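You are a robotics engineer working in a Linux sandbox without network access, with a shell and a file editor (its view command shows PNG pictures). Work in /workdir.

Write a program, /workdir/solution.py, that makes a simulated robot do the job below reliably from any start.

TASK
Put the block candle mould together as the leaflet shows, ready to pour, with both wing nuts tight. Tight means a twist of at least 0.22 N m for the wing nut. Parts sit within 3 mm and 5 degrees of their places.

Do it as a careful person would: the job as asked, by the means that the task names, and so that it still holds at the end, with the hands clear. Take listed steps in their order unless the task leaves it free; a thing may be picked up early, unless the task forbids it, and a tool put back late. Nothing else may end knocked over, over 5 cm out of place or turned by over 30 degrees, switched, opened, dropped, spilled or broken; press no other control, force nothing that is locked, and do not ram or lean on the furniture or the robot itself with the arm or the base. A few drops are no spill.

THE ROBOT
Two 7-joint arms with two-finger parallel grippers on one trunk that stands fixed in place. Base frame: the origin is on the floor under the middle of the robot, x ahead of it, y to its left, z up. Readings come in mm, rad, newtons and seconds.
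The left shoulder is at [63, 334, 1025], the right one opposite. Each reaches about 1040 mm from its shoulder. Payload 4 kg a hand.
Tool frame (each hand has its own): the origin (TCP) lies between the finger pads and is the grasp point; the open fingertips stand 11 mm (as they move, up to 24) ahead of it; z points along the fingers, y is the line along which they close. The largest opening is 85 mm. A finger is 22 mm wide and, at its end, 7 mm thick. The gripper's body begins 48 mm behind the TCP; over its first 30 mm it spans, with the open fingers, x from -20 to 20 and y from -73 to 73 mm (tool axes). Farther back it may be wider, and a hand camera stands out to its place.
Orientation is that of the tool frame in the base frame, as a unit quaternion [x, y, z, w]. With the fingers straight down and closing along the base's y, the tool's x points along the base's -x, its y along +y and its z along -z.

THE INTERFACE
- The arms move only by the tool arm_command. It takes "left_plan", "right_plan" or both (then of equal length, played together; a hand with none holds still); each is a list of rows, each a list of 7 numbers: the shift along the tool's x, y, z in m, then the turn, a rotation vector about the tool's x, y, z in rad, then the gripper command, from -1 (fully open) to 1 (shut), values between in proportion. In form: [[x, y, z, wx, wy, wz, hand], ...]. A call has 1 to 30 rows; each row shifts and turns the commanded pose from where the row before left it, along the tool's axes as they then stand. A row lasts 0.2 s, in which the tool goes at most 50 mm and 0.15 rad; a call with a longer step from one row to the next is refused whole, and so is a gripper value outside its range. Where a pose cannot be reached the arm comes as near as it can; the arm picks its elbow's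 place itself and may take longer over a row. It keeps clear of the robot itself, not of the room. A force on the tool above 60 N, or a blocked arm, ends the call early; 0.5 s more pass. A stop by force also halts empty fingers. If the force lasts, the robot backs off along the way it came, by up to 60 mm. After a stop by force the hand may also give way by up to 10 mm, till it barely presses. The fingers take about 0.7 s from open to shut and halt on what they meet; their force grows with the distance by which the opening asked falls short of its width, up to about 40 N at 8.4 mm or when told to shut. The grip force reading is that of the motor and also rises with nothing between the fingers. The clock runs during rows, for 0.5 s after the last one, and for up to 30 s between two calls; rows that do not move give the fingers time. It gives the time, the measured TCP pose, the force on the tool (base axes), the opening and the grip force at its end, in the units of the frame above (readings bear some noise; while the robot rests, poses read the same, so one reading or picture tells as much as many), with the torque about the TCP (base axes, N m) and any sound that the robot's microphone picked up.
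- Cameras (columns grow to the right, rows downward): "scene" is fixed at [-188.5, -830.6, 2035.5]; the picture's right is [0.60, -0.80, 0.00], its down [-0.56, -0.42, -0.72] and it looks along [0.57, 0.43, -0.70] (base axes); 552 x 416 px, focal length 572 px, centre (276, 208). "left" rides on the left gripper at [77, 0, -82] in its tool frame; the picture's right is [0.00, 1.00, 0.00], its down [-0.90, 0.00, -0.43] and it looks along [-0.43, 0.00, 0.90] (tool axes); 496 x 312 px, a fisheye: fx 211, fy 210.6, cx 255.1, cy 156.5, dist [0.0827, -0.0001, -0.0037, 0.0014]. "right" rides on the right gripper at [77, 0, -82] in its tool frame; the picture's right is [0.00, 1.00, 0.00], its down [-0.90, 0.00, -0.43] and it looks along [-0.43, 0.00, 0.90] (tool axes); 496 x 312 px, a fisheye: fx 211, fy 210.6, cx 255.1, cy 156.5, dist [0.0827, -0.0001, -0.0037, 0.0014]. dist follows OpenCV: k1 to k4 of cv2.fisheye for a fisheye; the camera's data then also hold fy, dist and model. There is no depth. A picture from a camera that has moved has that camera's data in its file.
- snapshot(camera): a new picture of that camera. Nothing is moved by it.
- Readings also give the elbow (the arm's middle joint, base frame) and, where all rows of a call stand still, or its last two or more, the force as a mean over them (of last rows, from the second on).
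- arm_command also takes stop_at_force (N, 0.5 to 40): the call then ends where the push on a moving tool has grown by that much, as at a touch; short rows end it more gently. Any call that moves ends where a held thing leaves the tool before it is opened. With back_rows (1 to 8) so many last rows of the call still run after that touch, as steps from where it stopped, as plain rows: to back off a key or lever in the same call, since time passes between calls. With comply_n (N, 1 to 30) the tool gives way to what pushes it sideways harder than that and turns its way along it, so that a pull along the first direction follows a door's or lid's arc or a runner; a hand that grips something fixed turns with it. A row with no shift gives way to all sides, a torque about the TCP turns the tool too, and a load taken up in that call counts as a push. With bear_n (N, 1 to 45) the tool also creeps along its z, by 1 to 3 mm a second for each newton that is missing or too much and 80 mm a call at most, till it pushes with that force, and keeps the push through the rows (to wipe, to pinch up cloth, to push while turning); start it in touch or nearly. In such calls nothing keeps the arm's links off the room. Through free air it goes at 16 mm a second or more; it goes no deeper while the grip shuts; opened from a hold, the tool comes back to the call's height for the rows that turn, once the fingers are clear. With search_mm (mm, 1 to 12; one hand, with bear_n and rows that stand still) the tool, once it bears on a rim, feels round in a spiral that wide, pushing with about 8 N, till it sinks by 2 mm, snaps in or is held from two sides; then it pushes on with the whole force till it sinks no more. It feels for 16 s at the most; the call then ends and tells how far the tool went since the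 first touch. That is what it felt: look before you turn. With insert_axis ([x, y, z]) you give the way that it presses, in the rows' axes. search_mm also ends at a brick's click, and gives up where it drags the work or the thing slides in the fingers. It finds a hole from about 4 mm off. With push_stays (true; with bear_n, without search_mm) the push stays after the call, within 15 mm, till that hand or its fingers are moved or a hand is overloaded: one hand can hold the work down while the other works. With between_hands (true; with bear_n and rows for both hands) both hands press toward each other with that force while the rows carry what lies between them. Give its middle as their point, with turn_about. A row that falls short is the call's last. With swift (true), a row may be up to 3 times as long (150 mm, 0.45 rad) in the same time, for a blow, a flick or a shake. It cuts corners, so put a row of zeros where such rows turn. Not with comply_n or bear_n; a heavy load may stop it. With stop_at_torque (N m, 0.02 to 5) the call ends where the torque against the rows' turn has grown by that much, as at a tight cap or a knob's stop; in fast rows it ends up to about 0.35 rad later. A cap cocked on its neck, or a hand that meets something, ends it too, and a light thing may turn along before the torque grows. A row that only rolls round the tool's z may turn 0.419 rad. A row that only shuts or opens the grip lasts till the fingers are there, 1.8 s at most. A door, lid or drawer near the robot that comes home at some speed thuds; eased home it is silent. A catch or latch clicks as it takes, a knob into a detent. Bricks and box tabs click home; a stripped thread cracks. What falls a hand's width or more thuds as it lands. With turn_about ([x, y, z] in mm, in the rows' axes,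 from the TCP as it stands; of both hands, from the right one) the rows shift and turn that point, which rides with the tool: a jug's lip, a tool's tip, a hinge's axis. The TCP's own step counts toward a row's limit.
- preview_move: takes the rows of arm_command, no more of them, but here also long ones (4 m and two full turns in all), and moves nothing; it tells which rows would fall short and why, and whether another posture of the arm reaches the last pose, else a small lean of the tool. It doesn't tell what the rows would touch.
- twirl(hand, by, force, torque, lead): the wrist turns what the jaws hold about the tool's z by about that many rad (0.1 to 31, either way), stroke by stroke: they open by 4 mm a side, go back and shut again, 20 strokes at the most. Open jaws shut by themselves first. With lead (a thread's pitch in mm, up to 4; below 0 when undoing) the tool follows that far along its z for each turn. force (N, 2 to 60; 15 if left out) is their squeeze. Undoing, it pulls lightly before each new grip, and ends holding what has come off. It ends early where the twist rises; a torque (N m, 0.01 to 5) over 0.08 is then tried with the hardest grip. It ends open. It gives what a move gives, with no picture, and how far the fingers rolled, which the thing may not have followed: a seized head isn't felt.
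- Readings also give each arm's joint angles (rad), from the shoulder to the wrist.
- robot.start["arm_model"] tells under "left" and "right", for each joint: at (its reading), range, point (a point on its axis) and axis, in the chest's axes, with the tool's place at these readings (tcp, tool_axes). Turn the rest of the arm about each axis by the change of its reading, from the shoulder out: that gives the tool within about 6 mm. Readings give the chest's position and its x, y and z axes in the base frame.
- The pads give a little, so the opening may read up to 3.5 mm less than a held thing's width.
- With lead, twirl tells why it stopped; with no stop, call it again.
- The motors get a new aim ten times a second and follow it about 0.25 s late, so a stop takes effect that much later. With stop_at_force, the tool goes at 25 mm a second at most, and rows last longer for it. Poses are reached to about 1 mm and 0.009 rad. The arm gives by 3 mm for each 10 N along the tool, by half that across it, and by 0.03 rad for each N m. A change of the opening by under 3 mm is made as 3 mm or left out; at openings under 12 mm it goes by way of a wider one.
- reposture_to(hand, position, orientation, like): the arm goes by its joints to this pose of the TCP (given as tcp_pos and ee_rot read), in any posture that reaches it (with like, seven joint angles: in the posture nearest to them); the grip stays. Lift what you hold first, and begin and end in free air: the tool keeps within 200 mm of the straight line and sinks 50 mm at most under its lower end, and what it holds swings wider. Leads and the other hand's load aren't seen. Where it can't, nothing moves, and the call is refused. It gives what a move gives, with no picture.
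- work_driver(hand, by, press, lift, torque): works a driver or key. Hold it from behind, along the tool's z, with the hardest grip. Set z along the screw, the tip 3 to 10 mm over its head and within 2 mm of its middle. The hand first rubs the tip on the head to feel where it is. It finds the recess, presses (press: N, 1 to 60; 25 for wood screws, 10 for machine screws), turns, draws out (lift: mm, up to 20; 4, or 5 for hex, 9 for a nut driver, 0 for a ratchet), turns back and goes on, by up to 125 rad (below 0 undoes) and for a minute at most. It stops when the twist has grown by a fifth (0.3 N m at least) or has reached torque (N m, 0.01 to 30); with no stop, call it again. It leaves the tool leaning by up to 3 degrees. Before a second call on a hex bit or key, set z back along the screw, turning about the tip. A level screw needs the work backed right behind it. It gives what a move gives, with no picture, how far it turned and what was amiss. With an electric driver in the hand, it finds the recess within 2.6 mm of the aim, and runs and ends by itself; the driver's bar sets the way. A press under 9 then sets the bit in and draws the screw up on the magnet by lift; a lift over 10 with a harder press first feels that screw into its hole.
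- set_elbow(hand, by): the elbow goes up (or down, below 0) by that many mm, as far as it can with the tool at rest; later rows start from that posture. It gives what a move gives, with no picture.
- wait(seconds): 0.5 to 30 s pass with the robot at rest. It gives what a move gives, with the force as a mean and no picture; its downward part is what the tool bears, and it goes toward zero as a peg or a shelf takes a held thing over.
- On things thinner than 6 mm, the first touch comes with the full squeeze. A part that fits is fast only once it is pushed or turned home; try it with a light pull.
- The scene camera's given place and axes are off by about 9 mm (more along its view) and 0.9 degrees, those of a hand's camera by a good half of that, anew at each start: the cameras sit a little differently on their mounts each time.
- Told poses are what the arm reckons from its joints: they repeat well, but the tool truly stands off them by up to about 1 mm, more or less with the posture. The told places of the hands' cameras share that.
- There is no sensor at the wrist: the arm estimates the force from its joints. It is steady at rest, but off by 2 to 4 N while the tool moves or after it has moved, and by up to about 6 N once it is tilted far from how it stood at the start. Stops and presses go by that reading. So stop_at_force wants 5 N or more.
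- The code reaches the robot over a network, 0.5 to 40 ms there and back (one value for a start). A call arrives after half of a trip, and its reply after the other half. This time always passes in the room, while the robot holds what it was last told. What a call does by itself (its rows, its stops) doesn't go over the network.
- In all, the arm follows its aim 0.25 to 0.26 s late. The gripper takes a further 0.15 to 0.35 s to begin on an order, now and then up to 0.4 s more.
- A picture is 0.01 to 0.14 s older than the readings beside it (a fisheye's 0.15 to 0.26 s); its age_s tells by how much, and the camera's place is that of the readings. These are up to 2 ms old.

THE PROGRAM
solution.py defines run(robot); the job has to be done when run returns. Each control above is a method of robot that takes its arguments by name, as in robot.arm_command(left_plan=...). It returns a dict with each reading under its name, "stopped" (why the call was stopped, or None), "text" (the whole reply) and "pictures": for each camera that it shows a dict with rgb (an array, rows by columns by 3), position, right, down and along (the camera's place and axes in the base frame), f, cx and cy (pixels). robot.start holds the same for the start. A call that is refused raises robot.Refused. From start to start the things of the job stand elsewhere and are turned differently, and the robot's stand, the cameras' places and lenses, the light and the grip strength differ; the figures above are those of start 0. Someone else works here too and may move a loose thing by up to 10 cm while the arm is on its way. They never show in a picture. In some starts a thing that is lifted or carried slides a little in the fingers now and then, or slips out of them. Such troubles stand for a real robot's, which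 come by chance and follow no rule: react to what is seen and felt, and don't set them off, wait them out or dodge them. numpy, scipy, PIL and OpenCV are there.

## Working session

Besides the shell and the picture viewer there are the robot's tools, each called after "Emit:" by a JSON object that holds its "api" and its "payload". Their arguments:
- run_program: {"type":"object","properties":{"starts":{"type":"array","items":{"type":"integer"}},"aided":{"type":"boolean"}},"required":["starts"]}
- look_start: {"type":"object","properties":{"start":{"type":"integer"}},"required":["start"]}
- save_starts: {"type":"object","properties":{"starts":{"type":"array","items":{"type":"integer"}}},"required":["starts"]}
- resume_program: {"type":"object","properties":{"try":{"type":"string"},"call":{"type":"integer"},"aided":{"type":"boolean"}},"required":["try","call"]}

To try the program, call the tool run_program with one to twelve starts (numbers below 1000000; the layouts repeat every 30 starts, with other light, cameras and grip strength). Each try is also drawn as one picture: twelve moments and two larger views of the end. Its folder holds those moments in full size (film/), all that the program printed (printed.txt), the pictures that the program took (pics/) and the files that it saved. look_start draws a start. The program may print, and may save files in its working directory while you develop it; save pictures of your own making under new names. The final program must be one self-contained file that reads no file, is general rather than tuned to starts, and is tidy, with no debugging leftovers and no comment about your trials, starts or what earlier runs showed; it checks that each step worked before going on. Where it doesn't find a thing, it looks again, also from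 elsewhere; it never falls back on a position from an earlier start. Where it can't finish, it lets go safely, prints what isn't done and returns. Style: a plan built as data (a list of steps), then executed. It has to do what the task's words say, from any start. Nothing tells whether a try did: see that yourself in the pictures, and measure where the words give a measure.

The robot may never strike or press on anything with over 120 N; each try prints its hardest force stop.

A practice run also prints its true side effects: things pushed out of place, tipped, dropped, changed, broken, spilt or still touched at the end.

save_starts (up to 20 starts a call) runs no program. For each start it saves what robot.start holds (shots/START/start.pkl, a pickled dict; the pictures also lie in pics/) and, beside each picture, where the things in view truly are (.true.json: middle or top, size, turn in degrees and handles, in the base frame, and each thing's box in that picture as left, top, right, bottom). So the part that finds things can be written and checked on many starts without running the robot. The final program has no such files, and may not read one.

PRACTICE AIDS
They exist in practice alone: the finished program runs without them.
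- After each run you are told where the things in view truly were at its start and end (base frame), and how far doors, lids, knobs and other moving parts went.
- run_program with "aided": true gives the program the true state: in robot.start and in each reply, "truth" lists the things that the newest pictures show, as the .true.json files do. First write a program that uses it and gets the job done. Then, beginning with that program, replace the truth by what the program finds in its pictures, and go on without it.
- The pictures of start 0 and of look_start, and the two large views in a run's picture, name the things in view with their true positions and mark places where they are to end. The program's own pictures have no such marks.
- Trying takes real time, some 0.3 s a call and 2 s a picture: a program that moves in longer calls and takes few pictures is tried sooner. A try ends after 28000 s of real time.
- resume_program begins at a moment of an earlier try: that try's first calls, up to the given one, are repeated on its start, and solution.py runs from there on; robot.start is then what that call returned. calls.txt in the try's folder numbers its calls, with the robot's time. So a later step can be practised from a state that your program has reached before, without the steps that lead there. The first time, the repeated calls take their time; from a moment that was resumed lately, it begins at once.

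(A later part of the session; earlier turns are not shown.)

```bash
cd /workdir && cat src/d_arm.py src/e_grips.py
```

```text
# --------------------------------------------------------------------------- arm

OPEN = 85.0
SHOULDER = np.array([60.0, -330.0, 1025.0])
WRIST = 309.5        # from the wrist to the TCP
REACH = 724.0        # from the shoulder to the wrist, a little short of a straight arm
SWING = 115.0        # how far the camera's side may be turned from facing away from the shoulder
CRUISE = 155.0       # height over the table at which the hand and its load pass over the parts
ELBOW_UP = [0, 0.5, 0, 1, 0, 1.6, 0]
HAND = skin([box(-57, -33, -23, 23, -123, -82), box(36, 75, -15, 15, -127, -101), box(61, 104, -25, 25, -119, -80),
             box(-38, 38, -38, 38, -131, -100), box(-48, 73, -48, 48, -220, -128)], 9)


def hand_points(opening):
    fingers = finger_boxes(opening)
    return np.vstack([skin(fingers[:4], 4), skin(fingers[4:], 8), HAND])


def bearing(pose):
    """Direction from the shoulder to a pose."""
    return np.degrees(np.arctan2(*(pose[:3, 3] - SHOULDER)[1::-1]))


def tool_yaw(tool):
    return np.degrees(np.arctan2(tool[0, 1], -tool[1, 1]))


def within_reach(tool):
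    """The pose, drawn level towards the shoulder as far as the arm's length demands."""
    x, y, z = (tool @ (0, 0, -WRIST, 1))[:3] - SHOULDER
    excess = max(0, 1 - np.sqrt(max(REACH ** 2 - z ** 2, 0)) / np.hypot(x, y))
    return frame(-excess * x, -excess * y) @ tool


def reachable(tool):
    return np.allclose(within_reach(tool), tool) and abs(wrapped(tool_yaw(tool) - bearing(tool))) <= SWING


def ascent(tool, points):
    """Poses that take the tool up until some points of its own are all at the cruising height."""
    rise = max(TABLE + CRUISE - apply(tool, points)[:, 2].min(), 0)
    return [tool] + [within_reach(raised(tool, height)) for height in np.linspace(0, rise, int(rise / 12) + 2)[1:]]


def crossing(start, end):
    """Poses from one to another that never turn the camera's side to the robot."""
    turn = tool_yaw(end) - tool_yaw(start)
    rest = difference(frame(yaw=turn) @ start, end)[3:]
    poses = []
    for share in np.linspace(0, 1, int(max(offset(start, end) / 40, abs(turn) / 8)) + 2)[1:]:
        pose = frame(yaw=share * turn) @ start @ twist([0, 0, 0, *share * rest])
        pose[:3, 3] = start[:3, 3] + share * (end - start)[:3, 3]
        poses.append(within_reach(pose))
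    return poses


class Arm:
    """One arm: its latest readings, and its moves."""

    def __init__(self, robot, side):
        self.robot, self.side, self.opening = robot, side, OPEN
        self.read(robot.start)

    def read(self, reply):
        self.tool = frame(*reply[f"{self.side}_tcp_pos"])
        self.tool[:3, :3] = Rotation.from_quat(reply[f"{self.side}_ee_rot"]).as_matrix()
        self.width, self.torque = reply[f"{self.side}_grip_width"], reply[f"{self.side}_ft_torque"][2]

    def play(self, steps, **limits):
        """Run steps of the tool; tell whether one of the given limits ended them."""
        rows = [[*np.divide(step[:3], 1000).tolist(), *np.radians(step[3:]).tolist(), float(1 - 2 * self.opening / OPEN)]
                for step in steps]
        for first in range(0, len(rows), 30):
            reply = self.robot.arm_command(**{f"{self.side}_plan": rows[first:first + 30]}, **limits)
            self.read(reply)
            if reply["stopped"]:
                if "left the tool" in reply["stopped"]:
                    raise Slipped("the part slipped out of the fingers")
                if not limits:
                    raise Blocked(reply["stopped"])
                return True
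        return False

    def move(self, *poses, stride=35, turn=8, **limits):
        """Go through some poses, by at most stride mm and turn degrees a row."""
        steps = []
        for start, end in zip((self.tool, *poses), poses):
            whole = difference(start, end)
            count = int(max(np.linalg.norm(whole[:3]) / stride, np.linalg.norm(whole[3:]) / turn)) + 1
            marks = start @ twist(np.linspace(0, 1, count + 1)[:, None] * whole)
            steps += [difference(a, b) for a, b in zip(marks, marks[1:])]
        return self.play(steps, **limits)

    def settle(self, goal, tolerance=0.3):
        """Go to a pose nearby, and take out what the arm falls short of it."""
        self.move(goal, stride=10)
        for _ in range(5):
            error = difference(self.tool, goal)
            if np.hypot(*(goal - self.tool)[:2, 3]) < tolerance and np.linalg.norm(error[3:]) < tolerance:
                break
            if offset(self.tool, goal) > 5:
                raise Blocked("the arm can't reach the part's place")
            self.play([0.7 * error, np.zeros(6)])

    def grip(self, opening):
        if opening != self.opening:
            self.opening = opening
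            self.play([np.zeros(6)])

    def rest(self):
        self.read(self.robot.wait(seconds=0.5))

    def reposture(self, goal):
        """Go by the joints to a pose in free air, with the elbow high."""
        self.read(self.robot.reposture_to(hand=self.side, position=goal[:3, 3].tolist(), like=ELBOW_UP,
                                          orientation=Rotation.from_matrix(goal[:3, :3]).as_quat().tolist()))

    def unfold(self, x, y):
        self.move(raised(self.tool, max(TABLE + 300 - self.tool[2, 3], 0)))
        self.reposture(frame(x, y, TABLE + 300) @ pointing(0, 0))

    def look(self):
        self.rest()
        return View(self.robot.snapshot(camera=self.side)["pictures"][self.side], self.tool, self.width)


# ------------------------------------------------------------------------- grips

@dataclass(frozen=True)
class Grip:
    """Two faces of a part on which the fingers can close."""
    width: float             # between the faces, when they are gripped
    low: float               # how low the fingertips go ...
    top: float               # ... and where the faces end, over the part's foot
    leans: tuple             # how far the hand may lean, the best first
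    yaws: tuple = (0,)       # where it may lean to; the fingers close across that
    at: tuple = (0, 0)       # the middle between the faces
    spare: float = 14        # how much wider the fingers open to take the part ...
    slack: float = 5         # ... and to let it go
    squeeze: float = 11      # how much narrower they are told to shut

    def tool(self, yaw, lean):
        """The tool's pose in the part's frame that centres the pads on the faces."""
        depth, slope = self.top - self.low, np.tan(np.radians(lean)) + 1e-9
        back = (min(22 * np.cos(np.radians(lean)), depth / slope) - depth * slope) / 2
        return frame(*self.at, self.low, yaw) @ frame(-back) @ pointing(0, lean) @ frame(11, 0, -fingertip(self.width))


@dataclass(frozen=True)
class Seat:
    """Where a part belongs on the mould."""
    places: tuple            # poses in the frame of what it goes on; it may take any that is free
    lead: float              # how high over its place it first meets anything
    on: str = "base"
    period: float = 180      # the turn after which it sits just as well
    aside: float = 0         # it comes down this far out along its x, clear of its twin
    short: float = 0         # it is let go this far over its place ...
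    finish: Optional[Callable] = None      # ... and this takes it the rest of the way
    feel: float = 1.0        # spacing of the spots at which to feel for the way in
    landmark: bool = False   # its colour marks the mould from then on


@dataclass
class Hold:
    """A way to take a part and put it somewhere."""
    part: Part
    grip: Grip
    turn: float              # under which of its symmetries the part is taken
    tool: np.ndarray         # in the frame of the part so turned
    place: Optional[np.ndarray] = None     # in the frame of the mould's base
    cost: float = 0


def turns(period):
    return np.arange(0, 360, max(period, 30))


def cramp(vision, hold, pose, spare, lift):
    """How short of room the hand is on its way down to a hold on the part at some pose, and up again."""
    part, tool = hold.part, pose @ hold.tool
    if not (reachable(tool) and reachable(raised(tool, lift))):
        return np.inf
    hand = hand_points(hold.grip.width + spare)
    load = apply(np.linalg.inv(hold.tool), skin(part.shape.solids, 8)) if lift else hand[:1]
    elsewhere = part if offset(pose, part.pose) > 1 else None
    room = np.inf
    for step in ascent(tool, np.vstack([hand, load])):
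        room = min(room, vision.room(apply(step, hand), but=elsewhere))
        if np.hypot(*(step - tool)[:2, 3]) > 0.5:
            room = min(room, vision.room(apply(step, load), but=part) - 3)
        if room < 2:
            return np.inf
    return 1.5 * max(0, 7 - room)


def awkwardness(tool):
    return abs(wrapped(tool_yaw(tool) - bearing(tool))) / 45


def holds(part):
    """All the ways to take a part where it stands."""
    for rank, grip in enumerate(part.grips):
        for turn, yaw, (order, lean) in product(turns(part.shape.period), grip.yaws, enumerate(grip.leans)):
            hold = Hold(part, grip, turn, grip.tool(yaw, lean), cost=4 * rank + order + (yaw % 30 > 0) * 3)
            tool = part.pose @ frame(yaw=turn) @ hold.tool
            if reachable(tool):
                yield replace(hold, cost=hold.cost + awkwardness(tool))


def best_hold(vision, parts, base, places, lead, short=0):
    """The easiest way, with room at both ends, to take one of the parts to one of the places; None if there is none."""
    options = [replace(hold, place=place, cost=hold.cost + awkwardness(base @ place @ hold.tool))
               for part in parts for hold in holds(part) for place in places]
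    best = None
    for hold in sorted(options, key=lambda option: option.cost):
        if best and hold.cost >= best.cost:
            break
        hold.cost += cramp(vision, hold, raised(base @ hold.place, short), hold.grip.slack, lead - short + 5)
        if hold.cost < np.inf:
            hold.cost += cramp(vision, hold, hold.part.pose @ frame(yaw=hold.turn), hold.grip.spare, hold.part.lift)
        if hold.cost < (best.cost if best else np.inf):
            best = hold
    return best


def ring_grips(x, y, height, **options):
    leans = (40, 35, 45, 30, 50, 25, 20, 10, 0)
    return Grip(x, 1.5, height, leans, (90,), (0, -7), **options), Grip(y, 1.5, height, leans, **options)


def kit():
    """The parts, in the order in which they are looked for."""
    leans = (25, 30, 35, 40, 20, 45, 10, 0)
    pinches = [Grip(2.8, 79, 90, leans, (yaw, yaw + 180), at, spare=12, slack=10)
               for yaw, at in ((90, (21.6, 0)), (0, (10, 16.6)), (0, (10, -16.6)))]
    rods = [Grip(12, low, low + 14, (45, 50, 40, 55), tuple(range(0, 360, 15)), (x, 0), spare=10, slack=10)
            for low in (36, 58) for x in (-ROD, ROD)]
    return [
        Part("base", base_shape(), rods, lift=0),
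        Part("leaflet", leaflet_shape()),
        Part("seal", seal_shape(), ring_grips(56.5, 47, 11.6, spare=19, slack=10.5, squeeze=0), soft=True),
        Part("wide band", band_shape(30.8, 25.8, blue), ring_grips(61.6, 51.6, 14)),
        Part("narrow band", band_shape(27.8, 22.8, yellow), ring_grips(55.6, 45.6, 14)),
        *(Part("half", half_shape(), pinches) for _ in range(2)),
        Part("bridge", bridge_shape(), [Grip(24, 3, 10, (0, 10, 20), (0, 180), slack=8)], (16,), lift=20),
        Part("funnel", funnel_shape(), [Grip(44.5, 54, 67, (20, 25, 30, 10, 35))], (30,), lift=20),
        *(Part("nut", nut_shape(), [Grip(14, 1.5, 10, (35, 30, 40, 25, 45, 20, 10, 0), (0, -12, 12), slack=8)], (8,), lift=20) for _ in range(2)),
        Part("pin", pin_shape(), [Grip(11, 100, 112.5, (25, 30, 20, 35))], (12,), lift=38),
    ]
```

```bash
cd /workdir && cat src/f_job.py
```

```text
# --------------------------------------------------------------------------- job

WORKSPACE = (490, 870, -640, 310)
NUT_REACH = 634.0    # level distance from the shoulder up to which an upright hand can turn a nut
NUT_TORQUE = 0.45    # N m
ATTEMPTS = 5
FEEL = np.array([(0, 0)] + [(radius * np.cos(angle), radius * np.sin(angle))
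                            for radius, count in ((1, 6), (2, 10)) for angle in np.arange(count) * 2 * np.pi / count])
SLIDES = twist([(x, 0, z, 0, turn, 0) for x, z, turn in product(range(-8, 9), range(-4, 9), range(-16, 17, 2))])


def around(pose, radius=140):
    x, y = pose[:2, 3]
    return x - radius, x + radius, y - radius, y + radius


class Job:
    """What is known of the parts, and the things that the right hand does with them."""

    def __init__(self, robot):
        self.arm, self.left_arm = Arm(robot, "right"), Arm(robot, "left")
        self.vision = Vision(kit())
        self.base = self.vision.parts[0]
        self.mounted = {"base": np.eye(4)}     # where the parts that are on the mould sit on the base
        self.filled = []                       # places that are taken
        self.origin = None                     # where the held part came from

    # ---- moving

    def load(self):
        return next((part for part in self.vision.parts if part.held), None)

    def body(self):
        """Points on the hand and on what it holds, in the tool frame."""
        part = self.load()
        carried = [apply(part.pose, skin(part.shape.solids, 8))] if part else []
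        return np.vstack([hand_points(self.arm.opening), *carried])

    def rise(self):
        self.arm.move(*ascent(self.arm.tool, self.body())[1:])

    def travel(self, goal):
        """Go up, and across to the cruising height over a pose."""
        up, top = ascent(self.arm.tool, self.body()), ascent(goal, self.body())[-1]
        self.arm.move(*up[1:], *crossing(up[-1], top), stride=45, turn=8.5)
        if offset(self.arm.tool, top) > 5 or np.linalg.norm(difference(self.arm.tool, top)[3:]) > 3:
            self.arm.reposture(top)

    def descend(self, goal):
        """Come down to a pose, and tell whether the way was free."""
        way = [pose for pose in ascent(goal, self.body())[:0:-1] if pose[2, 3] < self.arm.tool[2, 3] + 1]
        return not self.arm.move(*way, goal, stride=12, stop_at_force=10)

    # ---- looking

    def view_from(self, x, y, height=245, yaw=0, lean=25):
        self.travel(frame(x, y, TABLE + height) @ pointing(yaw, lean))
        return self.arm.look()

    def overview(self):
        return [self.view_from(525, y) for y in (-510, -350, -190, -30, 130)]

    def locate(self, part, views=()):
        """Find a part near where it was; failing that look from other places, and then all over the table."""
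        if part.pose is not None:
            if views and self.vision.find(part, views, around(part.pose)):
                return
            x, y = part.pose[:2, 3]
            views = [self.view_from(min(x, 700) - back, y + aside) for back, aside in ((40, 0), (90, 70), (90, -70))]
            if self.vision.find(part, views, around(part.pose)):
                return
        elif self.vision.find(part, views, WORKSPACE):
            return
        views = self.overview()
        if not self.vision.find(part, views, WORKSPACE):
            views = [self.view_from(600, y, height=215, lean=35) for y in range(200, -600, -130)]
            if not self.vision.find(part, views, WORKSPACE):
                raise Trouble(f"the {part.name} can't be found")

    def update(self, target):
        """Look at a part and those round it, and tell whether any of them has been moved."""
        views, before = [self.arm.look()], {part: part.pose for part in self.vision.standing()}
        for part in before:
            near = np.hypot(*(part.pose - target.pose)[:2, 3]) < 200
            if part is not target and near and self.vision.in_sight(views[0], part, part.pose, part.shape.inside).mean() > 0.6:
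                if not self.vision.refined(part, views, part.pose)[1]:
                    self.vision.find(part, views, around(part.pose))
        self.locate(target, views)
        return any(offset(part.pose, pose) > 5 or abs(wrapped(heading(part.pose) - heading(pose))) > 6
                   for part, pose in before.items())

    def survey(self):
        """Find the base, learn from it how the camera sits on the hand, and then find the other parts."""
        vision, base = self.vision, self.base
        for _ in range(3):
            wide = self.overview()
            self.locate(base, wide)
            x, y = base.pose[:2, 3]
            close = [self.view_from(*(frame(x, y, 0, yaw) @ (-back, 0, 0, 1))[:2], height, yaw, lean)
                     for yaw, lean, height, back in ((70, 15, 180, 10), (35, 40, 185, 30), (0, 25, 220, 0),
                                                     (-35, 40, 185, 30), (-70, 15, 180, 10))]
            vision.mount = CAMERA
            base.pose = vision.fit(base, close, base.pose, UPRIGHT, (8, 6, 4, 3, 2), calibrate=True)
            base.pose = vision.fit(base, close + wide, base.pose, UPRIGHT, (3, 2, 1.5, 1.5), calibrate=True)
            if min(vision.match(base, [view], base.pose) for view in close + wide[2:3]) > CONFIRMED:
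                break
        else:
            raise Trouble("the pictures of the base don't agree")
        for part in vision.parts[1:]:
            self.locate(part, wide)

    def sight_load(self, view):
        """Measure how the held part lies in the fingers."""
        vision, part = self.vision, self.load()
        pads = np.linalg.inv(part.pose) @ frame(z=fingertip(self.arm.width) - 8)
        firm = vision.fit(part, [view], part.pose, (1, 0.7, 0.5, 0.03, 0.03, 0.1), pivot=pads)
        slid = vision.sweep(part, [view], part.pose, part.pose @ pads @ SLIDES @ np.linalg.inv(pads))
        slid = vision.fit(part, [view], slid, (3, 0.7, 2, 0.3, 3, 0.5), pivot=pads)
        merits = vision.match(part, [view], firm), vision.match(part, [view], slid) - 0.08
        if max(merits) < CONFIRMED - 0.08:
            raise Slipped(f"the {part.name} isn't in the fingers")
        part.pose = (firm, slid)[np.argmax(merits)]

    def sight_base(self, view):
        """Make the pose of the mould exact, and tell whether it was still in its place."""
        vision, base = self.vision, self.base
        pose = vision.fit(base, [view], vision.sweep(base, [view], base.pose, base.pose @ NUDGES),
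                          (1.5, 1.5, 0, 0, 0, 1), prior=base.pose)
        if vision.match(base, [view], pose) > CONFIRMED:
            base.pose = pose
            return True
        self.locate(base, [view])
        return False

    # ---- taking and leaving

    def take(self, hold):
        """Close the fingers on a part; False if things have moved, so that it has to be planned anew."""
        part, grip, arm = hold.part, hold.grip, self.arm
        part.pose = part.pose @ frame(yaw=hold.turn * (part is not self.base))
        arm.grip(OPEN)
        self.travel(part.pose @ hold.tool)
        if self.update(part):
            return False
        self.travel(part.pose @ hold.tool)
        arm.grip(grip.width + grip.spare)
        if self.descend(within_reach(raised(part.pose @ hold.tool, 28))):
            view = arm.look()
            pose = self.vision.fit(part, [view], part.pose, (2, 2, 0, 0, 0, 2 * (part.shape.period != ROUND)))
            if self.vision.match(part, [view], pose) > CONFIRMED:
                part.pose, goal = pose, pose @ hold.tool
                arm.settle(raised(goal, grip.top - grip.low + 4), tolerance=0.6)
                arm.move(goal, stride=4, stop_at_force=8)
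                if offset(arm.tool, goal) < 2.5:
                    arm.grip(max(grip.width - grip.squeeze, 0))
                    if abs(arm.width - grip.width) < 3.5:
                        return True
                    arm.grip(grip.width + grip.spare)
        self.rise()
        return False

    def lift(self, hold):
        part = hold.part
        self.origin = part.pose
        part.pose, part.held = np.linalg.inv(self.arm.tool) @ part.pose, True
        part.shape = part.gripped(hold.grip)

    def release(self, opening):
        part = self.load()
        part.pose, part.held, part.shape = self.arm.tool @ part.pose, False, part.free_shape
        self.arm.grip(opening)
        return part

    def set_down(self, pose, opening):
        """Stand the held part at a pose, and let go of it there."""
        part = self.load()
        self.travel(pose @ np.linalg.inv(part.pose))
        self.sight_load(self.arm.look())
        goal = pose @ np.linalg.inv(part.pose)
        if self.descend(raised(goal, 6)):
            self.arm.move(raised(goal, -1), stride=2, stop_at_force=6)
        self.release(opening).pose = pose
        self.rise()

    def make_room(self, parts, places, lead):
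        """Move a part that can't go to the mould from where it stands to a free spot from which it can."""
        x, y = self.base.pose[:2, 3]
        spots = sorted(product(range(545, 700, 30), range(-150, 200, 30)),
                       key=lambda spot: np.hypot(spot[0] - 580, spot[1] - y - 180))
        for part, spot, yaw in product(parts, spots, (0, 90, 180, 270)):
            pose, there = frame(*spot, TABLE, heading(self.base.pose) + yaw), part.pose
            if self.vision.room(apply(pose, skin(part.shape.solids, 8)), but=part) < 20:
                continue
            hold = best_hold(self.vision, [part], np.eye(4), [pose], 0)
            part.pose = pose
            onward = hold and best_hold(self.vision, [part], self.base.pose, places, lead)
            part.pose = there
            if onward:
                if self.take(hold):
                    self.lift(hold)
                    self.set_down(pose, hold.grip.width + hold.grip.spare)
                return
        raise Trouble(f"there is no room to take the {parts[0].name}")

    # ---- fitting

    def aim(self, hold, seat):
        """Bring the held part to just over its place, correcting the way by what the camera shows."""
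        part = hold.part

        def hover():
            return raised(self.base.pose @ hold.place @ frame(seat.aside) @ np.linalg.inv(part.pose), seat.lead + 4)

        self.travel(hover())
        view = self.arm.look()
        self.sight_load(view)
        if not self.sight_base(view):
            return False
        self.travel(hover())
        if not self.descend(hover()):
            return False
        for _ in range(3):
            view = self.arm.look()
            self.sight_load(view)
            if not self.sight_base(view):
                return False
            error = difference(self.arm.tool, hover())
            if np.linalg.norm(error[:3]) < 2 and np.linalg.norm(error[3:]) < 1.5:
                return True
            self.arm.settle(hover())
        return False

    def lower(self, hold, seat, spots):
        """Lower the held part into its place, trying some spots round it if it is stopped short."""
        arm, place = self.arm, self.base.pose @ hold.place
        goal, height = place @ np.linalg.inv(hold.part.pose), seat.lead + 2
        if seat.aside:
            arm.move(raised(place @ frame(seat.aside) @ np.linalg.inv(hold.part.pose), height), stride=4)
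        for spot in spots:
            shifted = frame(*spot * seat.feel) @ goal
            arm.settle(raised(shifted, height))
            arm.move(raised(shifted, seat.short - 1.5), stride=2, stop_at_force=6)
            height = (arm.tool - goal)[2, 3] + 3
            if height < seat.short + 5:
                return True
            arm.move(raised(arm.tool, 3))
        return False

    def insert(self, hold, seat):
        """Put the held part in its place and let go of it."""
        for spots in (FEEL[:1], FEEL[:7], FEEL[:1], FEEL, FEEL):
            if self.aim(hold, seat) and self.lower(hold, seat, spots):
                self.release(hold.grip.width + hold.grip.slack)
                self.rise()
                return
            self.rise()
        raise Trouble(f"the {hold.part.name} doesn't go into its place")

    def measure(self, part, place, short=0):
        """Look at a part on the mould: its pose on the base, or None if it doesn't sit at this place."""
        vision, base = self.vision, self.base
        self.arm.grip(OPEN)
        x, y = (base.pose @ place)[:2, 3]
        views = [self.view_from(x - 10, y + side, 180, np.sign(-side) * 30, 25) for side in (-40, 40)]
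        part.pose = base.pose @ place
        base.pose = vision.fit(base, views, base.pose, (1.5, 1.5, 0, 0, 0, 1))
        pose = base.pose @ place
        options = twist([(0, 0, z, 0, 0, yaw) for z in range(-2, 12) for yaw in range(-90, 90, 5) if short or not yaw])
        pose = vision.fit(part, views, vision.sweep(part, views, pose, pose @ options),
                          (1, 1, 3, 0.3, 0.3, 2 * (part.shape.period != ROUND)))
        part.pose, found = pose, np.linalg.inv(base.pose) @ pose
        if vision.match(part, views, pose) > CONFIRMED and offset(found, place) < 2.5 and tilt(found) < 4:
            return found
        return None

    def put(self, name, seat):
        """Take a part of this name to a free place of its seat, and check that it sits there."""
        parts = [part for part in self.vision.parts if part.name == name]
        free = [place for place in seat.places if not any(place is taken for taken in self.filled)]
        places = [self.mounted[seat.on] @ place @ frame(yaw=turn) for place in free for turn in turns(seat.period)]
        for _ in range(3 * ATTEMPTS):
            try:
                hold = best_hold(self.vision, parts, self.base.pose, places, seat.lead, seat.short)
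                if hold is None:
                    self.make_room(parts, places, seat.lead)
                elif self.take(hold):
                    self.lift(hold)
                    self.insert(hold, seat)
                    if seat.finish:
                        seat.finish(self, hold)
                    self.mount(hold, seat, free)
                    return
            except Slipped:
                self.recover()
        raise Trouble(f"the {name} can't be brought to its place")

    def mount(self, hold, seat, free):
        """Check a part that has been put on, and from then on treat it as a piece of the mould."""
        part, place = hold.part, hold.place.copy()
        found = self.measure(part, place)
        if found is None:
            raise Trouble(f"the {part.name} doesn't sit in its place")
        if part.shape.period == ROUND:
            place[:3, :3] = np.eye(3)
        place[:2, 3] += np.clip((found - place)[:2, 3], -0.7, 0.7)
        self.filled.append(min(free, key=lambda option: np.abs(self.mounted[seat.on] @ option - hold.place).sum()))
        self.mounted[part.name] = frame(*place[:2, 3])
        self.base.shape = self.base.shape.joined(part.shape, place, seat.landmark)
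        self.vision.parts.remove(part)

    def recover(self):
        """Find a part again that has slipped out of the fingers."""
        part = self.load()
        if part:
            x, y = self.release(self.arm.width + 20).pose[:2, 3]
            part.pose = frame(x, y, TABLE, heading(part.pose))
            self.rise()
            self.arm.grip(OPEN)
            self.locate(part)

    def press(self, hold):
        """Push the seal down over the boss with a fingertip on each end."""
        pusher = Grip(55, 12, 12, ())
        goal = min((self.base.pose @ hold.place @ pusher.tool(yaw, 40) for yaw in (90, 270)), key=awkwardness)
        self.arm.grip(pusher.width)
        self.travel(goal)
        if self.descend(raised(goal, 20)):
            self.arm.settle(raised(goal, 20))
            self.arm.move(raised(goal, -3), stride=2, stop_at_force=25)
        self.rise()

    def tighten(self, hold):
        """Run a nut down its stud by half turns of the upright hand, till it is tight."""
        arm, nut = self.arm, hold.part
        found = self.measure(nut, raised(hold.place, 6), short=1)
        if found is None:
            raise Trouble("the nut doesn't sit on its stud")
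        hub = frame(*(self.base.pose @ hold.place)[:3, 3]) @ Grip(14, 2, 10, ()).tool(0, 0)
        axis, first, last = frame(*hub[:3, 3]), bearing(hub) + 90, bearing(hub) - 90
        yaw, height = last + 10 + (heading(self.base.pose @ found) - last - 10) % 180, 6.0

        def at(yaw, height):
            return raised(axis, height) @ pointing(yaw, 0)

        arm.grip(44)
        self.travel(at(yaw, height))
        if not self.descend(at(yaw, height + 16)):
            raise Blocked("something is in the way over the nut")
        arm.settle(at(yaw, height + 16))
        arm.move(at(yaw, height), stride=4, stop_at_force=8)
        for _ in range(20):
            arm.settle(at(yaw, height), tolerance=0.6)
            arm.rest()
            idle = arm.torque
            arm.grip(0)
            if abs(arm.width - 14) > 3:
                raise Trouble("the nut isn't between the fingers")
            turn = yaw - last
            count = int(turn / (11 if height < 1.6 else 22)) + 1
            stopped = arm.play([[0, 0, turn / 360 / count, 0, 0, turn / count]] * count, stop_at_torque=NUT_TORQUE)
            arm.rest()
            twist_now, reached = abs(arm.torque - idle), last + (tool_yaw(arm.tool) - last + 45) % 360 - 45
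            height = max(height - (yaw - reached) / 360, 0)
            arm.grip(44)
            if stopped and twist_now > 0.8 * NUT_TORQUE:
                hold.place = frame(*hold.place[:3, 3], reached + 27 - heading(self.base.pose))
                self.rise()
                return
            yaw = reached + 180 * (reached < last + 20)
            arm.play([[0, 0, 0, 0, 0, (reached - yaw) / 8]] * 8)
        raise Trouble("the nut doesn't get tight")

    def draw_near(self):
        """Slide the base nearer by a rod if that is too far away to turn a nut on."""
        base = self.base
        for _ in range(2 * ATTEMPTS):
            rods = {x: (base.pose @ (x, 0, 0, 1))[:2] - SHOULDER[:2] for x in (-ROD, ROD)}
            x, way = max(rods.items(), key=lambda rod: np.hypot(*rod[1]))
            excess = np.hypot(*way) - NUT_REACH
            if excess < 0:
                return
            options = [replace(hold, cost=hold.cost + cramp(self.vision, hold, base.pose, hold.grip.spare, 0))
                       for hold in holds(base) if hold.grip.at[0] == x and not hold.turn]
            hold = min(options, key=lambda option: option.cost, default=None)
            if hold is None or hold.cost == np.inf:
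                break
            if self.take(hold):
                pull = frame(*-way * min(excess + 3, 25) / np.hypot(*way))
                self.arm.move(pull @ self.arm.tool, stride=3, stop_at_force=35)
                self.arm.grip(hold.grip.width + hold.grip.slack)
                self.rise()
                self.arm.grip(OPEN)
                self.locate(base)
        raise Trouble("the base stands too far away")

    def get_ready(self):
        self.left_arm.unfold(330, 400)
        self.arm.unfold(450, -330)

    def withdraw(self):
        """Put back what is held, and take the hand away from the parts."""
        if self.load():
            self.set_down(self.origin, self.arm.width + 12)
        elif self.arm.opening < self.arm.width:
            self.arm.grip(self.arm.width + 12)
        self.travel(frame(450, -330, TABLE + 300) @ pointing(0, 0))


# -------------------------------------------------------------------------- plan

HALF = Seat((frame(z=20), frame(z=20, yaw=180)), lead=12, period=360, aside=4, feel=0.9)
NUT = Seat((frame(-ROD, z=120), frame(ROD, z=120)), lead=13, period=ROUND, short=6, finish=Job.tighten, feel=0.8)

PLAN = [
    ("unfold the arms", Job.get_ready),
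    ("find the parts", Job.survey),
    ("put the seal over the boss", Job.put, "seal",
     Seat((frame(z=16),), lead=16, short=16, finish=Job.press, landmark=True)),
    ("stand the first half in the seal", Job.put, "half", HALF),
    ("stand the second half in the seal", Job.put, "half", HALF),
    ("slide the wide band on", Job.put, "wide band", Seat((frame(z=48),), lead=34, landmark=True)),
    ("slide the narrow band on", Job.put, "narrow band", Seat((frame(z=82),), lead=28, landmark=True)),
    ("have the studs within reach", Job.draw_near),
    ("lay the bridge on the studs", Job.put, "bridge", Seat((frame(z=110),), lead=23, period=360, feel=0.9)),
    ("screw the first wing nut tight", Job.put, "nut", NUT),
    ("screw the second wing nut tight", Job.put, "nut", NUT),
    ("push the wick pin in", Job.put, "pin", Seat((frame(z=23),), lead=97, on="bridge", period=ROUND, feel=1.5)),
    ("set the funnel in", Job.put, "funnel", Seat((frame(POUR, z=106),), lead=14, on="bridge", period=ROUND, feel=2)),
]


def run(robot):
    job = Job(robot)
    for index, (_, action, *arguments) in enumerate(PLAN):
        try:
            action(job, *arguments)
        except (Trouble, robot.Refused) as trouble:
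            print(f"Stopped, as {trouble}. Not done:", "; ".join(step[0] for step in PLAN[index:]))
            break
    else:
        print("The mould is ready to pour.")
    try:
        job.withdraw()
    except (Trouble, robot.Refused) as trouble:
        print(f"The hand is not clear, as {trouble}.")
```

```bash
cd /workdir && cat dev/footer.py dev/sv.py dev/off.py build.sh; ls runs | tail -20
```

```text
# ------------------------------------------------------------------ development only
import pickle, time, traceback, os
np.set_printoptions(suppress=True, precision=2, linewidth=250)
_L = open('log.txt', 'a'); _N = [0]; _J = [None]; _depth = [0]; _calls = [0]; _last = [{}]
def log(*a): print('  ' * _depth[0], *a, file=_L, flush=True)
def six(p): return np.r_[p[:3, 3], heading(p), tilt(p)]
def _wrap(cls, name, post=None):
    f = getattr(cls, name)
    def g(self, *a, **k):
        log(f'>{name}', *[x if isinstance(x, str) else x.name if isinstance(x, Part) else
            f'{x.part.name} w{x.grip.width} at{x.grip.at} lean{180 - tilt(x.tool):.0f} c{x.cost:.1f}' if isinstance(x, Hold) else '' for x in a], f'[call {_calls[0]} t{_last[0].get("clock")}]')
        _depth[0] += 1
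        try:
            r = f(self, *a, **k)
            if post: post(self, r, *a)
            elif isinstance(r, (bool, np.bool_)): log('=', r)
            return r
        except Exception as e:
            log('!!', type(e).__name__, e); raise
        finally: _depth[0] -= 1
    setattr(cls, name, g)
def true_near(name, pose):
    key = {'wide band': 'wide', 'narrow band': 'narrow'}.get(name, name)
    c = [t for t in _last[0].get('truth_', []) if key in t['name'] and 'yaw' in t]
    if not c: return ''
    t = min(c, key=lambda t: np.hypot(*(np.array(t['centre'][:2]) - (pose @ frame(14.25 * (name == 'half')))[:2, 3])))
    p = frame(*t['centre'][:2], t['foot_top_z'][0], t['yaw']) @ frame(-14.25 * (name == 'half'))
    return f'TRUE {six(p)[:4]} tilt {t["tilt"]}'
def _load(self, r, view):
    p = self.load(); w = view.tool @ p.pose
    log('load', six(w), 'm%.2f' % self.vision.match(p, [view], p.pose), 'inhand', difference(np.eye(4), np.linalg.inv(p.pose))[:3], true_near(p.name, w))
_wrap(Job, 'sight_load', _load)
_wrap(Job, 'sight_base', lambda s, r, v: log('base', r, six(s.base.pose), 'm%.2f' % s.vision.match(s.base, [v], s.base.pose), true_near('base', s.base.pose)))
_wrap(Job, 'measure', lambda s, r, p, place, *a: log('found', None if r is None else difference(place, r), six(p.pose), true_near(p.name, p.pose)))
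_wrap(Job, 'locate', lambda s, r, p, *a: log('at', six(p.pose), true_near(p.name, p.pose)))
_wrap(Job, 'survey', lambda s, r: log('mount', difference(CAMERA, s.vision.mount)))
_wrap(Job, 'take', lambda s, r, h: log('=', r, six(h.part.pose), 'w', s.arm.width, true_near(h.part.name, h.part.pose)))
for _n in 'update set_down make_room aim lower insert put mount recover press tighten draw_near withdraw'.split(): _wrap(Job, _n)
_wrap(Arm, 'reposture')
_read, _play, _look, _match, _init = Arm.read, Arm.play, Arm.look, Vision.match, Job.__init__
def _rd(self, reply):
    _read(self, reply); t = _last[0].get('truth_', []); _last[0] = dict(reply, truth_=t)
Arm.read = _rd
def _pl(self, steps, **k):
    try: return _play(self, steps, **k)
    finally:
        d = _last[0]; sound = [l for l in d['text'].split('\n') if 'sound' in l or 'hear' in l]
        if k and (d['stopped'] or len(steps) < 0 or 'stop_at_torque' in k) or d['stopped'] or sound:
            log('play', k, np.round(self.tool[:3, 3], 1), 'yaw%.0f' % tool_yaw(self.tool), 'f', d['right_force'], 'T', self.torque, 'w', self.width, (d['stopped'] or '')[:40], sound)
Arm.play = _pl
class _Robot:
    def __init__(s, r): s._r = r; s.start = r.start; s.Refused = r.Refused
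    def __getattr__(s, n):
        def f(**k):
            _calls[0] += 1; d = getattr(s._r, n)(**k)
            if n == 'snapshot': _last[0]['truth_'] = d.get('truth') or []; s.pic = d
            return d
        return f
def _lk(self):
    v = _look(self); j = _J[0]; d = self.robot.pic; _N[0] += 1
    pickle.dump(dict(pic=d['pictures']['right'], p=v.tool[:3, 3], R=v.tool[:3, :3], w=self.width, truth=d.get('truth'),
                     mount=j.vision.mount, parts=[(p.name, p.pose, p.held, {k: getattr(p.shape, k) for k in ('edges', 'solids')}) for p in j.vision.parts]),
                open(f'v{_N[0]:03d}.pkl', 'wb'))
    log(f'view {_N[0]}', np.round(v.tool[:3, 3], 1), 'j', np.round(_last[0]['right_joint angles'], 1))
    return v
Arm.look = _lk
def _in(self, robot): _init(self, robot); _J[0] = self
Job.__init__ = _in
PLAN = [(s[0], getattr(Job, s[1].__name__), *[replace(a, finish=getattr(Job, a.finish.__name__)) if isinstance(a, Seat) and a.finish else a for a in s[2:]]) for s in PLAN]
_run = run
def run(robot):
    try: _run(_Robot(robot))
    except Exception: log(traceback.format_exc()); print(traceback.format_exc()[-600:])
"""show saved views with overlays: sv.py run n1 n2 ... [-p names] [-f zoom] [-s w,h] [-raw]"""
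import sys;sys.path.insert(0,'/workdir/dev')
from off import *
def scene(run,n):
    v=loadview(f'/workdir/runs/{run}/v{int(n):03d}.pkl');K=kit();parts=[]
    for name,pose,held,sh in v.d['parts']:
        p=[k for k in K if k.name==name][0];K.remove(p);p.pose,p.held=pose,held
        p.shape=replace(p.shape,edges=sh['edges'],solids=sh['solids']);parts.append(p)
    V=Vision(parts);V.mount=v.d['mount'];return V,v
if __name__=='__main__':
    a=sys.argv[1:];opt={}
    for k in ('-p','-f','-s','-c','-n'):
        if k in a: i=a.index(k);opt[k]=a[i+1];del a[i:i+2]
    raw='-raw' in a;a=[x for x in a if x!='-raw'];ims=[];run=a[0]
    for n in a[1:]:
        if '_' in n: run=n;continue
        V,v=scene(run,n);f=float(opt.get('-f',1));size=eval(opt.get('-s','496,312'))
        items=[(p,p.pose) for nm in opt.get('-p','').split(',') if nm for p in V.parts if p.name.startswith(nm) and p.pose is not None]
        items.sort(key=lambda i:(not i[0].held,np.hypot(*(i[1]-v.tool)[:2,3])))
        c=eval(opt['-c']) if '-c' in opt else None
        if items and c is None:
            px=V.pixels(v,*items[0],items[0][0].shape.edges);c=(px.min(0)+px.max(0))/2
        ims.append(draw(V,v,[] if raw else items,f,size,c if c is not None else (248,156),f'{run[-6:]}:{n}'))
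    cv2.imwrite('/workdir/view/a.png',grid(ims,int(opt.get('-n',max(1,int(1500//ims[0].shape[1]))))))
"""offline access to the program's modules"""
import glob,pickle,sys,types,numpy as np,cv2
np.set_printoptions(suppress=True,precision=2,linewidth=200)
code=''.join(open(f).read() for f in sorted(glob.glob('/workdir/src/[a-y]_*.py')))
S=types.ModuleType('sol');sys.modules['sol']=S;exec(compile(code,'sol','exec'),S.__dict__)
globals().update({k:v for k,v in S.__dict__.items() if not k.startswith('__')})
def loadview(f):
    d=pickle.load(open(f,'rb'));T=np.eye(4);T[:3,:3]=d['R'];T[:3,3]=d['p'];v=View(d['pic'],T,d['w']);v.truth=d.get('truth');v.name=f;v.d=d;return v
def gam(im,g=.75): return (255*(np.clip(im,0,255)/255.)**g).astype(np.uint8)
def grid(ims,n):
    ims=list(ims)
    while len(ims)%n: ims.append(np.zeros_like(ims[0]))
    return np.vstack([np.hstack(ims[i:i+n]) for i in range(0,len(ims),n)])
def draw(V,v,items,f=4,size=(100,100),centre=None,txt=''):
    """items: (part,pose) pairs"""
    im=gam(cv2.resize(v.image[...,::-1],None,fx=f,fy=f,interpolation=cv2.INTER_CUBIC));c=None
    for k,(part,pose) in enumerate(items):
        P,n=V.visible_edges(v,part,pose);uv=v.project(apply(V.from_camera(v,part,pose),P))
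        if c is None: a=v.project(apply(V.from_camera(v,part,pose),part.shape.edges[:,:3]));c=(a.min(0)+a.max(0))/2
        for p in uv: cv2.circle(im,tuple(np.int32(np.round(((p+.5)*f-.5)*16))),18,[(0,255,0),(0,0,255),(255,0,255),(255,255,0)][k%4],-1,cv2.LINE_AA,4)
    if centre is not None: c=centre
    x=int(np.clip(c[0]-size[0]/2,0,496-size[0]));y=int(np.clip(c[1]-size[1]/2,0,312-size[1]))
    im=im[int(y*f):int(y*f)+int(size[1]*f),int(x*f):int(x*f)+int(size[0]*f)].copy();cv2.putText(im,txt,(4,16),0,.5,(0,255,255),1,cv2.LINE_AA);return im

def tpose(t):
    n=t['name'];P=frame(t['centre'][0],t['centre'][1],t['foot_top_z'][0],t['yaw'])
    if 'half' in n: P=P@frame(-14.25)
    if 'leaflet' in n: P=P@frame(0,-96)
    return P
def truths(views):
    T={}
    for v in views:
        for t in v.truth:
            if 'yaw' not in t: continue
            L=T.setdefault(t['name'],[])
            if not any(np.hypot(*(np.array(t['centre'][:2])-u['centre'][:2]))<15 for u in L): L.append(t)
    return T
def err(part,pose,T,name):
    ds=[difference(tpose(t),pose) for t in T[name]];d=min(ds,key=lambda d:np.hypot(*d[:2]))
    if part.shape.period: 
        t=T[name][int(np.argmin([np.hypot(*d[:2]) for d in ds]))];a=wrapped(heading(pose)-t['yaw'],part.shape.period)
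    else: a=0
    return np.r_[d[:3],a]
#!/bin/bash
# ./build.sh [debug]
cd /workdir; cat src/[a-y]_*.py > solution.py
[ "$1" = debug ] && cat dev/footer.py >> solution.py
python3 -m py_compile solution.py && wc -l solution.py
011_start4
012_start4
013_start4
014_start4
015_start4
016_start4
017_start100
017_start101
017_start102
017_start103
017_start104
017_start105
017_start106
017_start107
017_start108
017_start109
017_start110
017_start111
018_start0
018_start4
```

```bash
cd /workdir && grep -v '^ *view' runs/018_start4/log.txt | tail -50 | cut -c1-220; echo ------; grep -v '^ *view' runs/018_start0/log.txt | sed -n '18,75p' | cut -c1-220
```

```text
     at [731.35  54.83 900.   -89.81   0.  ] TRUE [826.  54. 900. -90.] tilt 0
   >locate seal  [call 34 t52.1]
     at [666.55 -44.25 900.   -87.75   0.  ] TRUE [665. -46. 900. -88.] tilt 0
   >locate wide band  [call 34 t52.1]
     at [ 571.78  -13.61  900.   -106.85    0.  ] TRUE [ 571.  -14.  900. -107.] tilt 0
   >locate narrow band  [call 34 t52.1]
     at [558.23  78.58 900.   -72.51   0.  ] TRUE [558.  77. 900. -73.] tilt 0
   >locate half  [call 34 t52.1]
     at [678.09  72.17 900.   -66.26   0.  ] TRUE [677.43  70.12 900.   -67.  ] tilt 0
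   >locate half  [call 34 t52.1]
     at [572.46 144.31 900.   103.07   0.  ] TRUE [571.96 143.06 900.   102.  ] tilt 0
   >locate bridge  [call 34 t52.1]
     at [ 578.67 -454.86  916.    -90.91    0.  ] TRUE [ 577. -455.  916.  -91.] tilt 0
   >locate funnel  [call 34 t52.1]
     at [ 718.05 -497.13  930.    -90.      0.  ] TRUE [ 717. -497.  930.  -91.] tilt 0
   >locate nut  [call 34 t52.1]
     at [ 643.28 -501.16  908.    -80.29    0.  ] TRUE [ 641. -501.  908.  -83.] tilt 0
   >locate nut  [call 34 t52.1]
     at [ 644.41 -410.45  908.    -99.44    0.  ] TRUE [ 643. -411.  908.  -99.] tilt 0
   >locate pin  [call 34 t52.1]
     at [ 719.71 -407.06  912.    -90.      0.  ] TRUE [ 717. -407.  912.  -91.] tilt 1
   mount [ 6.14  0.16 -0.81 -0.28 -0.33 -0.09]
 >put seal  [call 34 t52.1]
   >take seal w56.5 at(0, -7) lean40 c4.8 [call 34 t52.1]
     >update seal [call 35 t64.6]
       >locate seal  [call 37 t65.7]
         at [665.4  -45.18 900.   -87.77   0.  ] TRUE [665. -46. 900. -88.] tilt 0
       = False
     = True [665.69 -45.22 900.   -88.29   0.  ] w 55.7 TRUE [665. -46. 900. -88.] tilt 0
   >insert seal w56.5 at(0, -7) lean40 c4.8  [call 45 t78.0]
     >aim seal w56.5 at(0, -7) lean40 c4.8  [call 45 t78.0]
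       >sight_load  [call 48 t83.4]
         load [ 619.89 -213.66 1054.06  -74.02    4.48] m0.93 inhand [ -0.06 -11.26  25.29] TRUE [ 619. -214. 1054.  -74.] tilt 0
       >sight_base  [call 48 t83.4]
         base True [ 618.27 -213.86  900.    -74.36    0.  ] m0.68 TRUE [ 617. -214.  900.  -74.] tilt 0
       >sight_load  [call 52 t91.2]
         load [ 617.3  -212.23  936.03  -74.46    0.39] m0.97 inhand [  0.13 -11.26  25.34] TRUE [ 617. -213.  934.  -74.] tilt 5
       >sight_base  [call 52 t91.2]
         base True [ 618.17 -213.59  900.    -74.35    0.  ] m0.82 TRUE [ 617. -214.  900.  -74.] tilt 0
       = True
     >lower seal w56.5 at(0, -7) lean40 c4.8   [call 52 t91.2]
       = True
   >press seal w56.5 at(0, -7) lean40 c4.8 [call 61 t101.2]
   >mount seal w56.5 at(0, -7) lean40 c4.8   [call 72 t119.0]
     >measure seal  [call 72 t119.0]
       found None [ 617.78 -213.86  913.17  -74.39    0.05] TRUE [ 618. -214.  916.  -74.] tilt 9
     !! Trouble the seal doesn't sit in its place
   !! Trouble the seal doesn't sit in its place
 >withdraw [call 79 t126.0]
   !! Refused -1.2847058823529411 is not a number from -1 to 1
------
   >locate bridge  [call 34 t49.8]
     at [ 614.19 -483.69  916.   -102.35    0.  ] TRUE [ 614. -484.  916. -102.] tilt 0
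   >locate funnel  [call 34 t49.8]
     at [ 741.42 -553.44  930.    -90.01    0.  ] TRUE [ 742. -553.  930. -102.] tilt 0
   >locate nut  [call 34 t49.8]
     at [ 841.68 -511.35  908.    -49.87    0.  ] TRUE [ 687. -454.  908. -110.] tilt 0
   >locate nut  [call 34 t49.8]
     at [ 668.04 -542.    908.    -93.45    0.  ] TRUE [ 668. -542.  908.  -94.] tilt 0
   >locate pin  [call 34 t49.8]
     at [ 761.37 -465.47  912.    -90.      0.  ] TRUE [ 761. -466.  912. -102.] tilt 1
   mount [ 4.14 -1.22 -2.35 -1.    0.21  0.22]
 >put seal  [call 70 t93.5]
   >take seal w56.5 at(0, -7) lean35 c9.6 [call 70 t93.5]
     >update seal [call 71 t99.1]
       >locate seal  [call 73 t100.1]
         at [660.55 -48.77 900.   -65.79   0.  ] TRUE [661. -49. 900. -66.] tilt 0
       = False
     = True [661.33 -49.18 900.   -66.27   0.  ] w 57.7 TRUE [661. -49. 900. -66.] tilt 0
   >insert seal w56.5 at(0, -7) lean35 c9.6  [call 82 t113.8]
     >aim seal w56.5 at(0, -7) lean35 c9.6  [call 82 t113.8]
       >sight_load  [call 85 t118.9]
         load [ 623.25 -209.93 1056.84  -98.19    2.9 ] m0.82 inhand [ -0.07 -13.2   22.14] TRUE [ 623. -210. 1054.  -98.] tilt 1
       >sight_base  [call 85 t118.9]
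         base True [ 622.12 -208.62  900.    -98.65    0.  ] m0.76 TRUE [ 622. -209.  900.  -99.] tilt 0
       >sight_load  [call 89 t126.5]
         load [ 621.26 -209.35  936.63  -98.63    0.32] m0.70 inhand [ -0.47 -13.1   22.47] TRUE [ 621. -209.  932.  -98.] tilt 3
       >sight_base  [call 89 t126.5]
         base True [ 622.26 -208.43  900.    -98.6     0.  ] m0.83 TRUE [ 622. -209.  900.  -99.] tilt 0
       = True
     >lower seal w56.5 at(0, -7) lean35 c9.6   [call 89 t126.5]
       = True
   >press seal w56.5 at(0, -7) lean35 c9.6 [call 98 t137.5]
     play {} [ 618.5 -208.3  988.5] yaw-8 f [0.0, -0.2, 0.6] T -0.11 w 55.2 stopped in row 4 (right hand): the held  []
     !! Slipped the part slipped out of the fingers
   >recover [call 109 t153.7]
   >take seal w47 at(0, 0) lean20 c27.3 [call 109 t153.7]
     >update seal [call 111 t160.2]
       >locate seal  [call 113 t161.2]
         at [ 622.   -207.9   930.57   81.2     0.39] TRUE [ 622. -208.  927.  -99.] tilt 1
       = False
     = False [ 622.31 -207.59  930.57   81.57    0.39] w 66.1 TRUE [ 622. -208.  927.  -99.] tilt 1
   >take seal w47 at(0, 0) lean20 c27.0 [call 123 t176.5]
     >update seal [call 125 t179.2]
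       >locate seal  [call 127 t180.2]
         at [ 622.46 -207.7   930.57   81.45    0.39] TRUE [ 623. -208.  927.  -99.] tilt 1
       = False
     = False [ 623.15 -207.7   930.56   81.31    0.39] w 66.1 TRUE [ 623. -208.  927.  -99.] tilt 1
   >take seal w47 at(0, 0) lean20 c27.0 [call 137 t194.8]
     >update seal [call 139 t197.4]
       >locate seal  [call 141 t198.4]
         at [ 622.27 -208.08  930.57   80.6     0.39] TRUE [ 623. -208.  927.  -99.] tilt 2
       = False
     = False [ 622.91 -207.8   930.56   81.48    0.39] w 66.1 TRUE [ 623. -208.  927.  -99.] tilt 2
   >take seal w47 at(0, 0) lean20 c26.8 [call 151 t213.1]
     >update seal [call 153 t215.8]
       >locate seal  [call 155 t216.8]
         at [ 622.75 -207.87  930.56   81.03    0.39] TRUE [ 623. -208.  927.  -99.] tilt 2
       = False
```

```bash
cd /workdir && python3 dev/sv.py 018_start4 13 14 15 16 -p seal -f 4 -s 180,130 -raw -n 2
```

```text
(no output)
```

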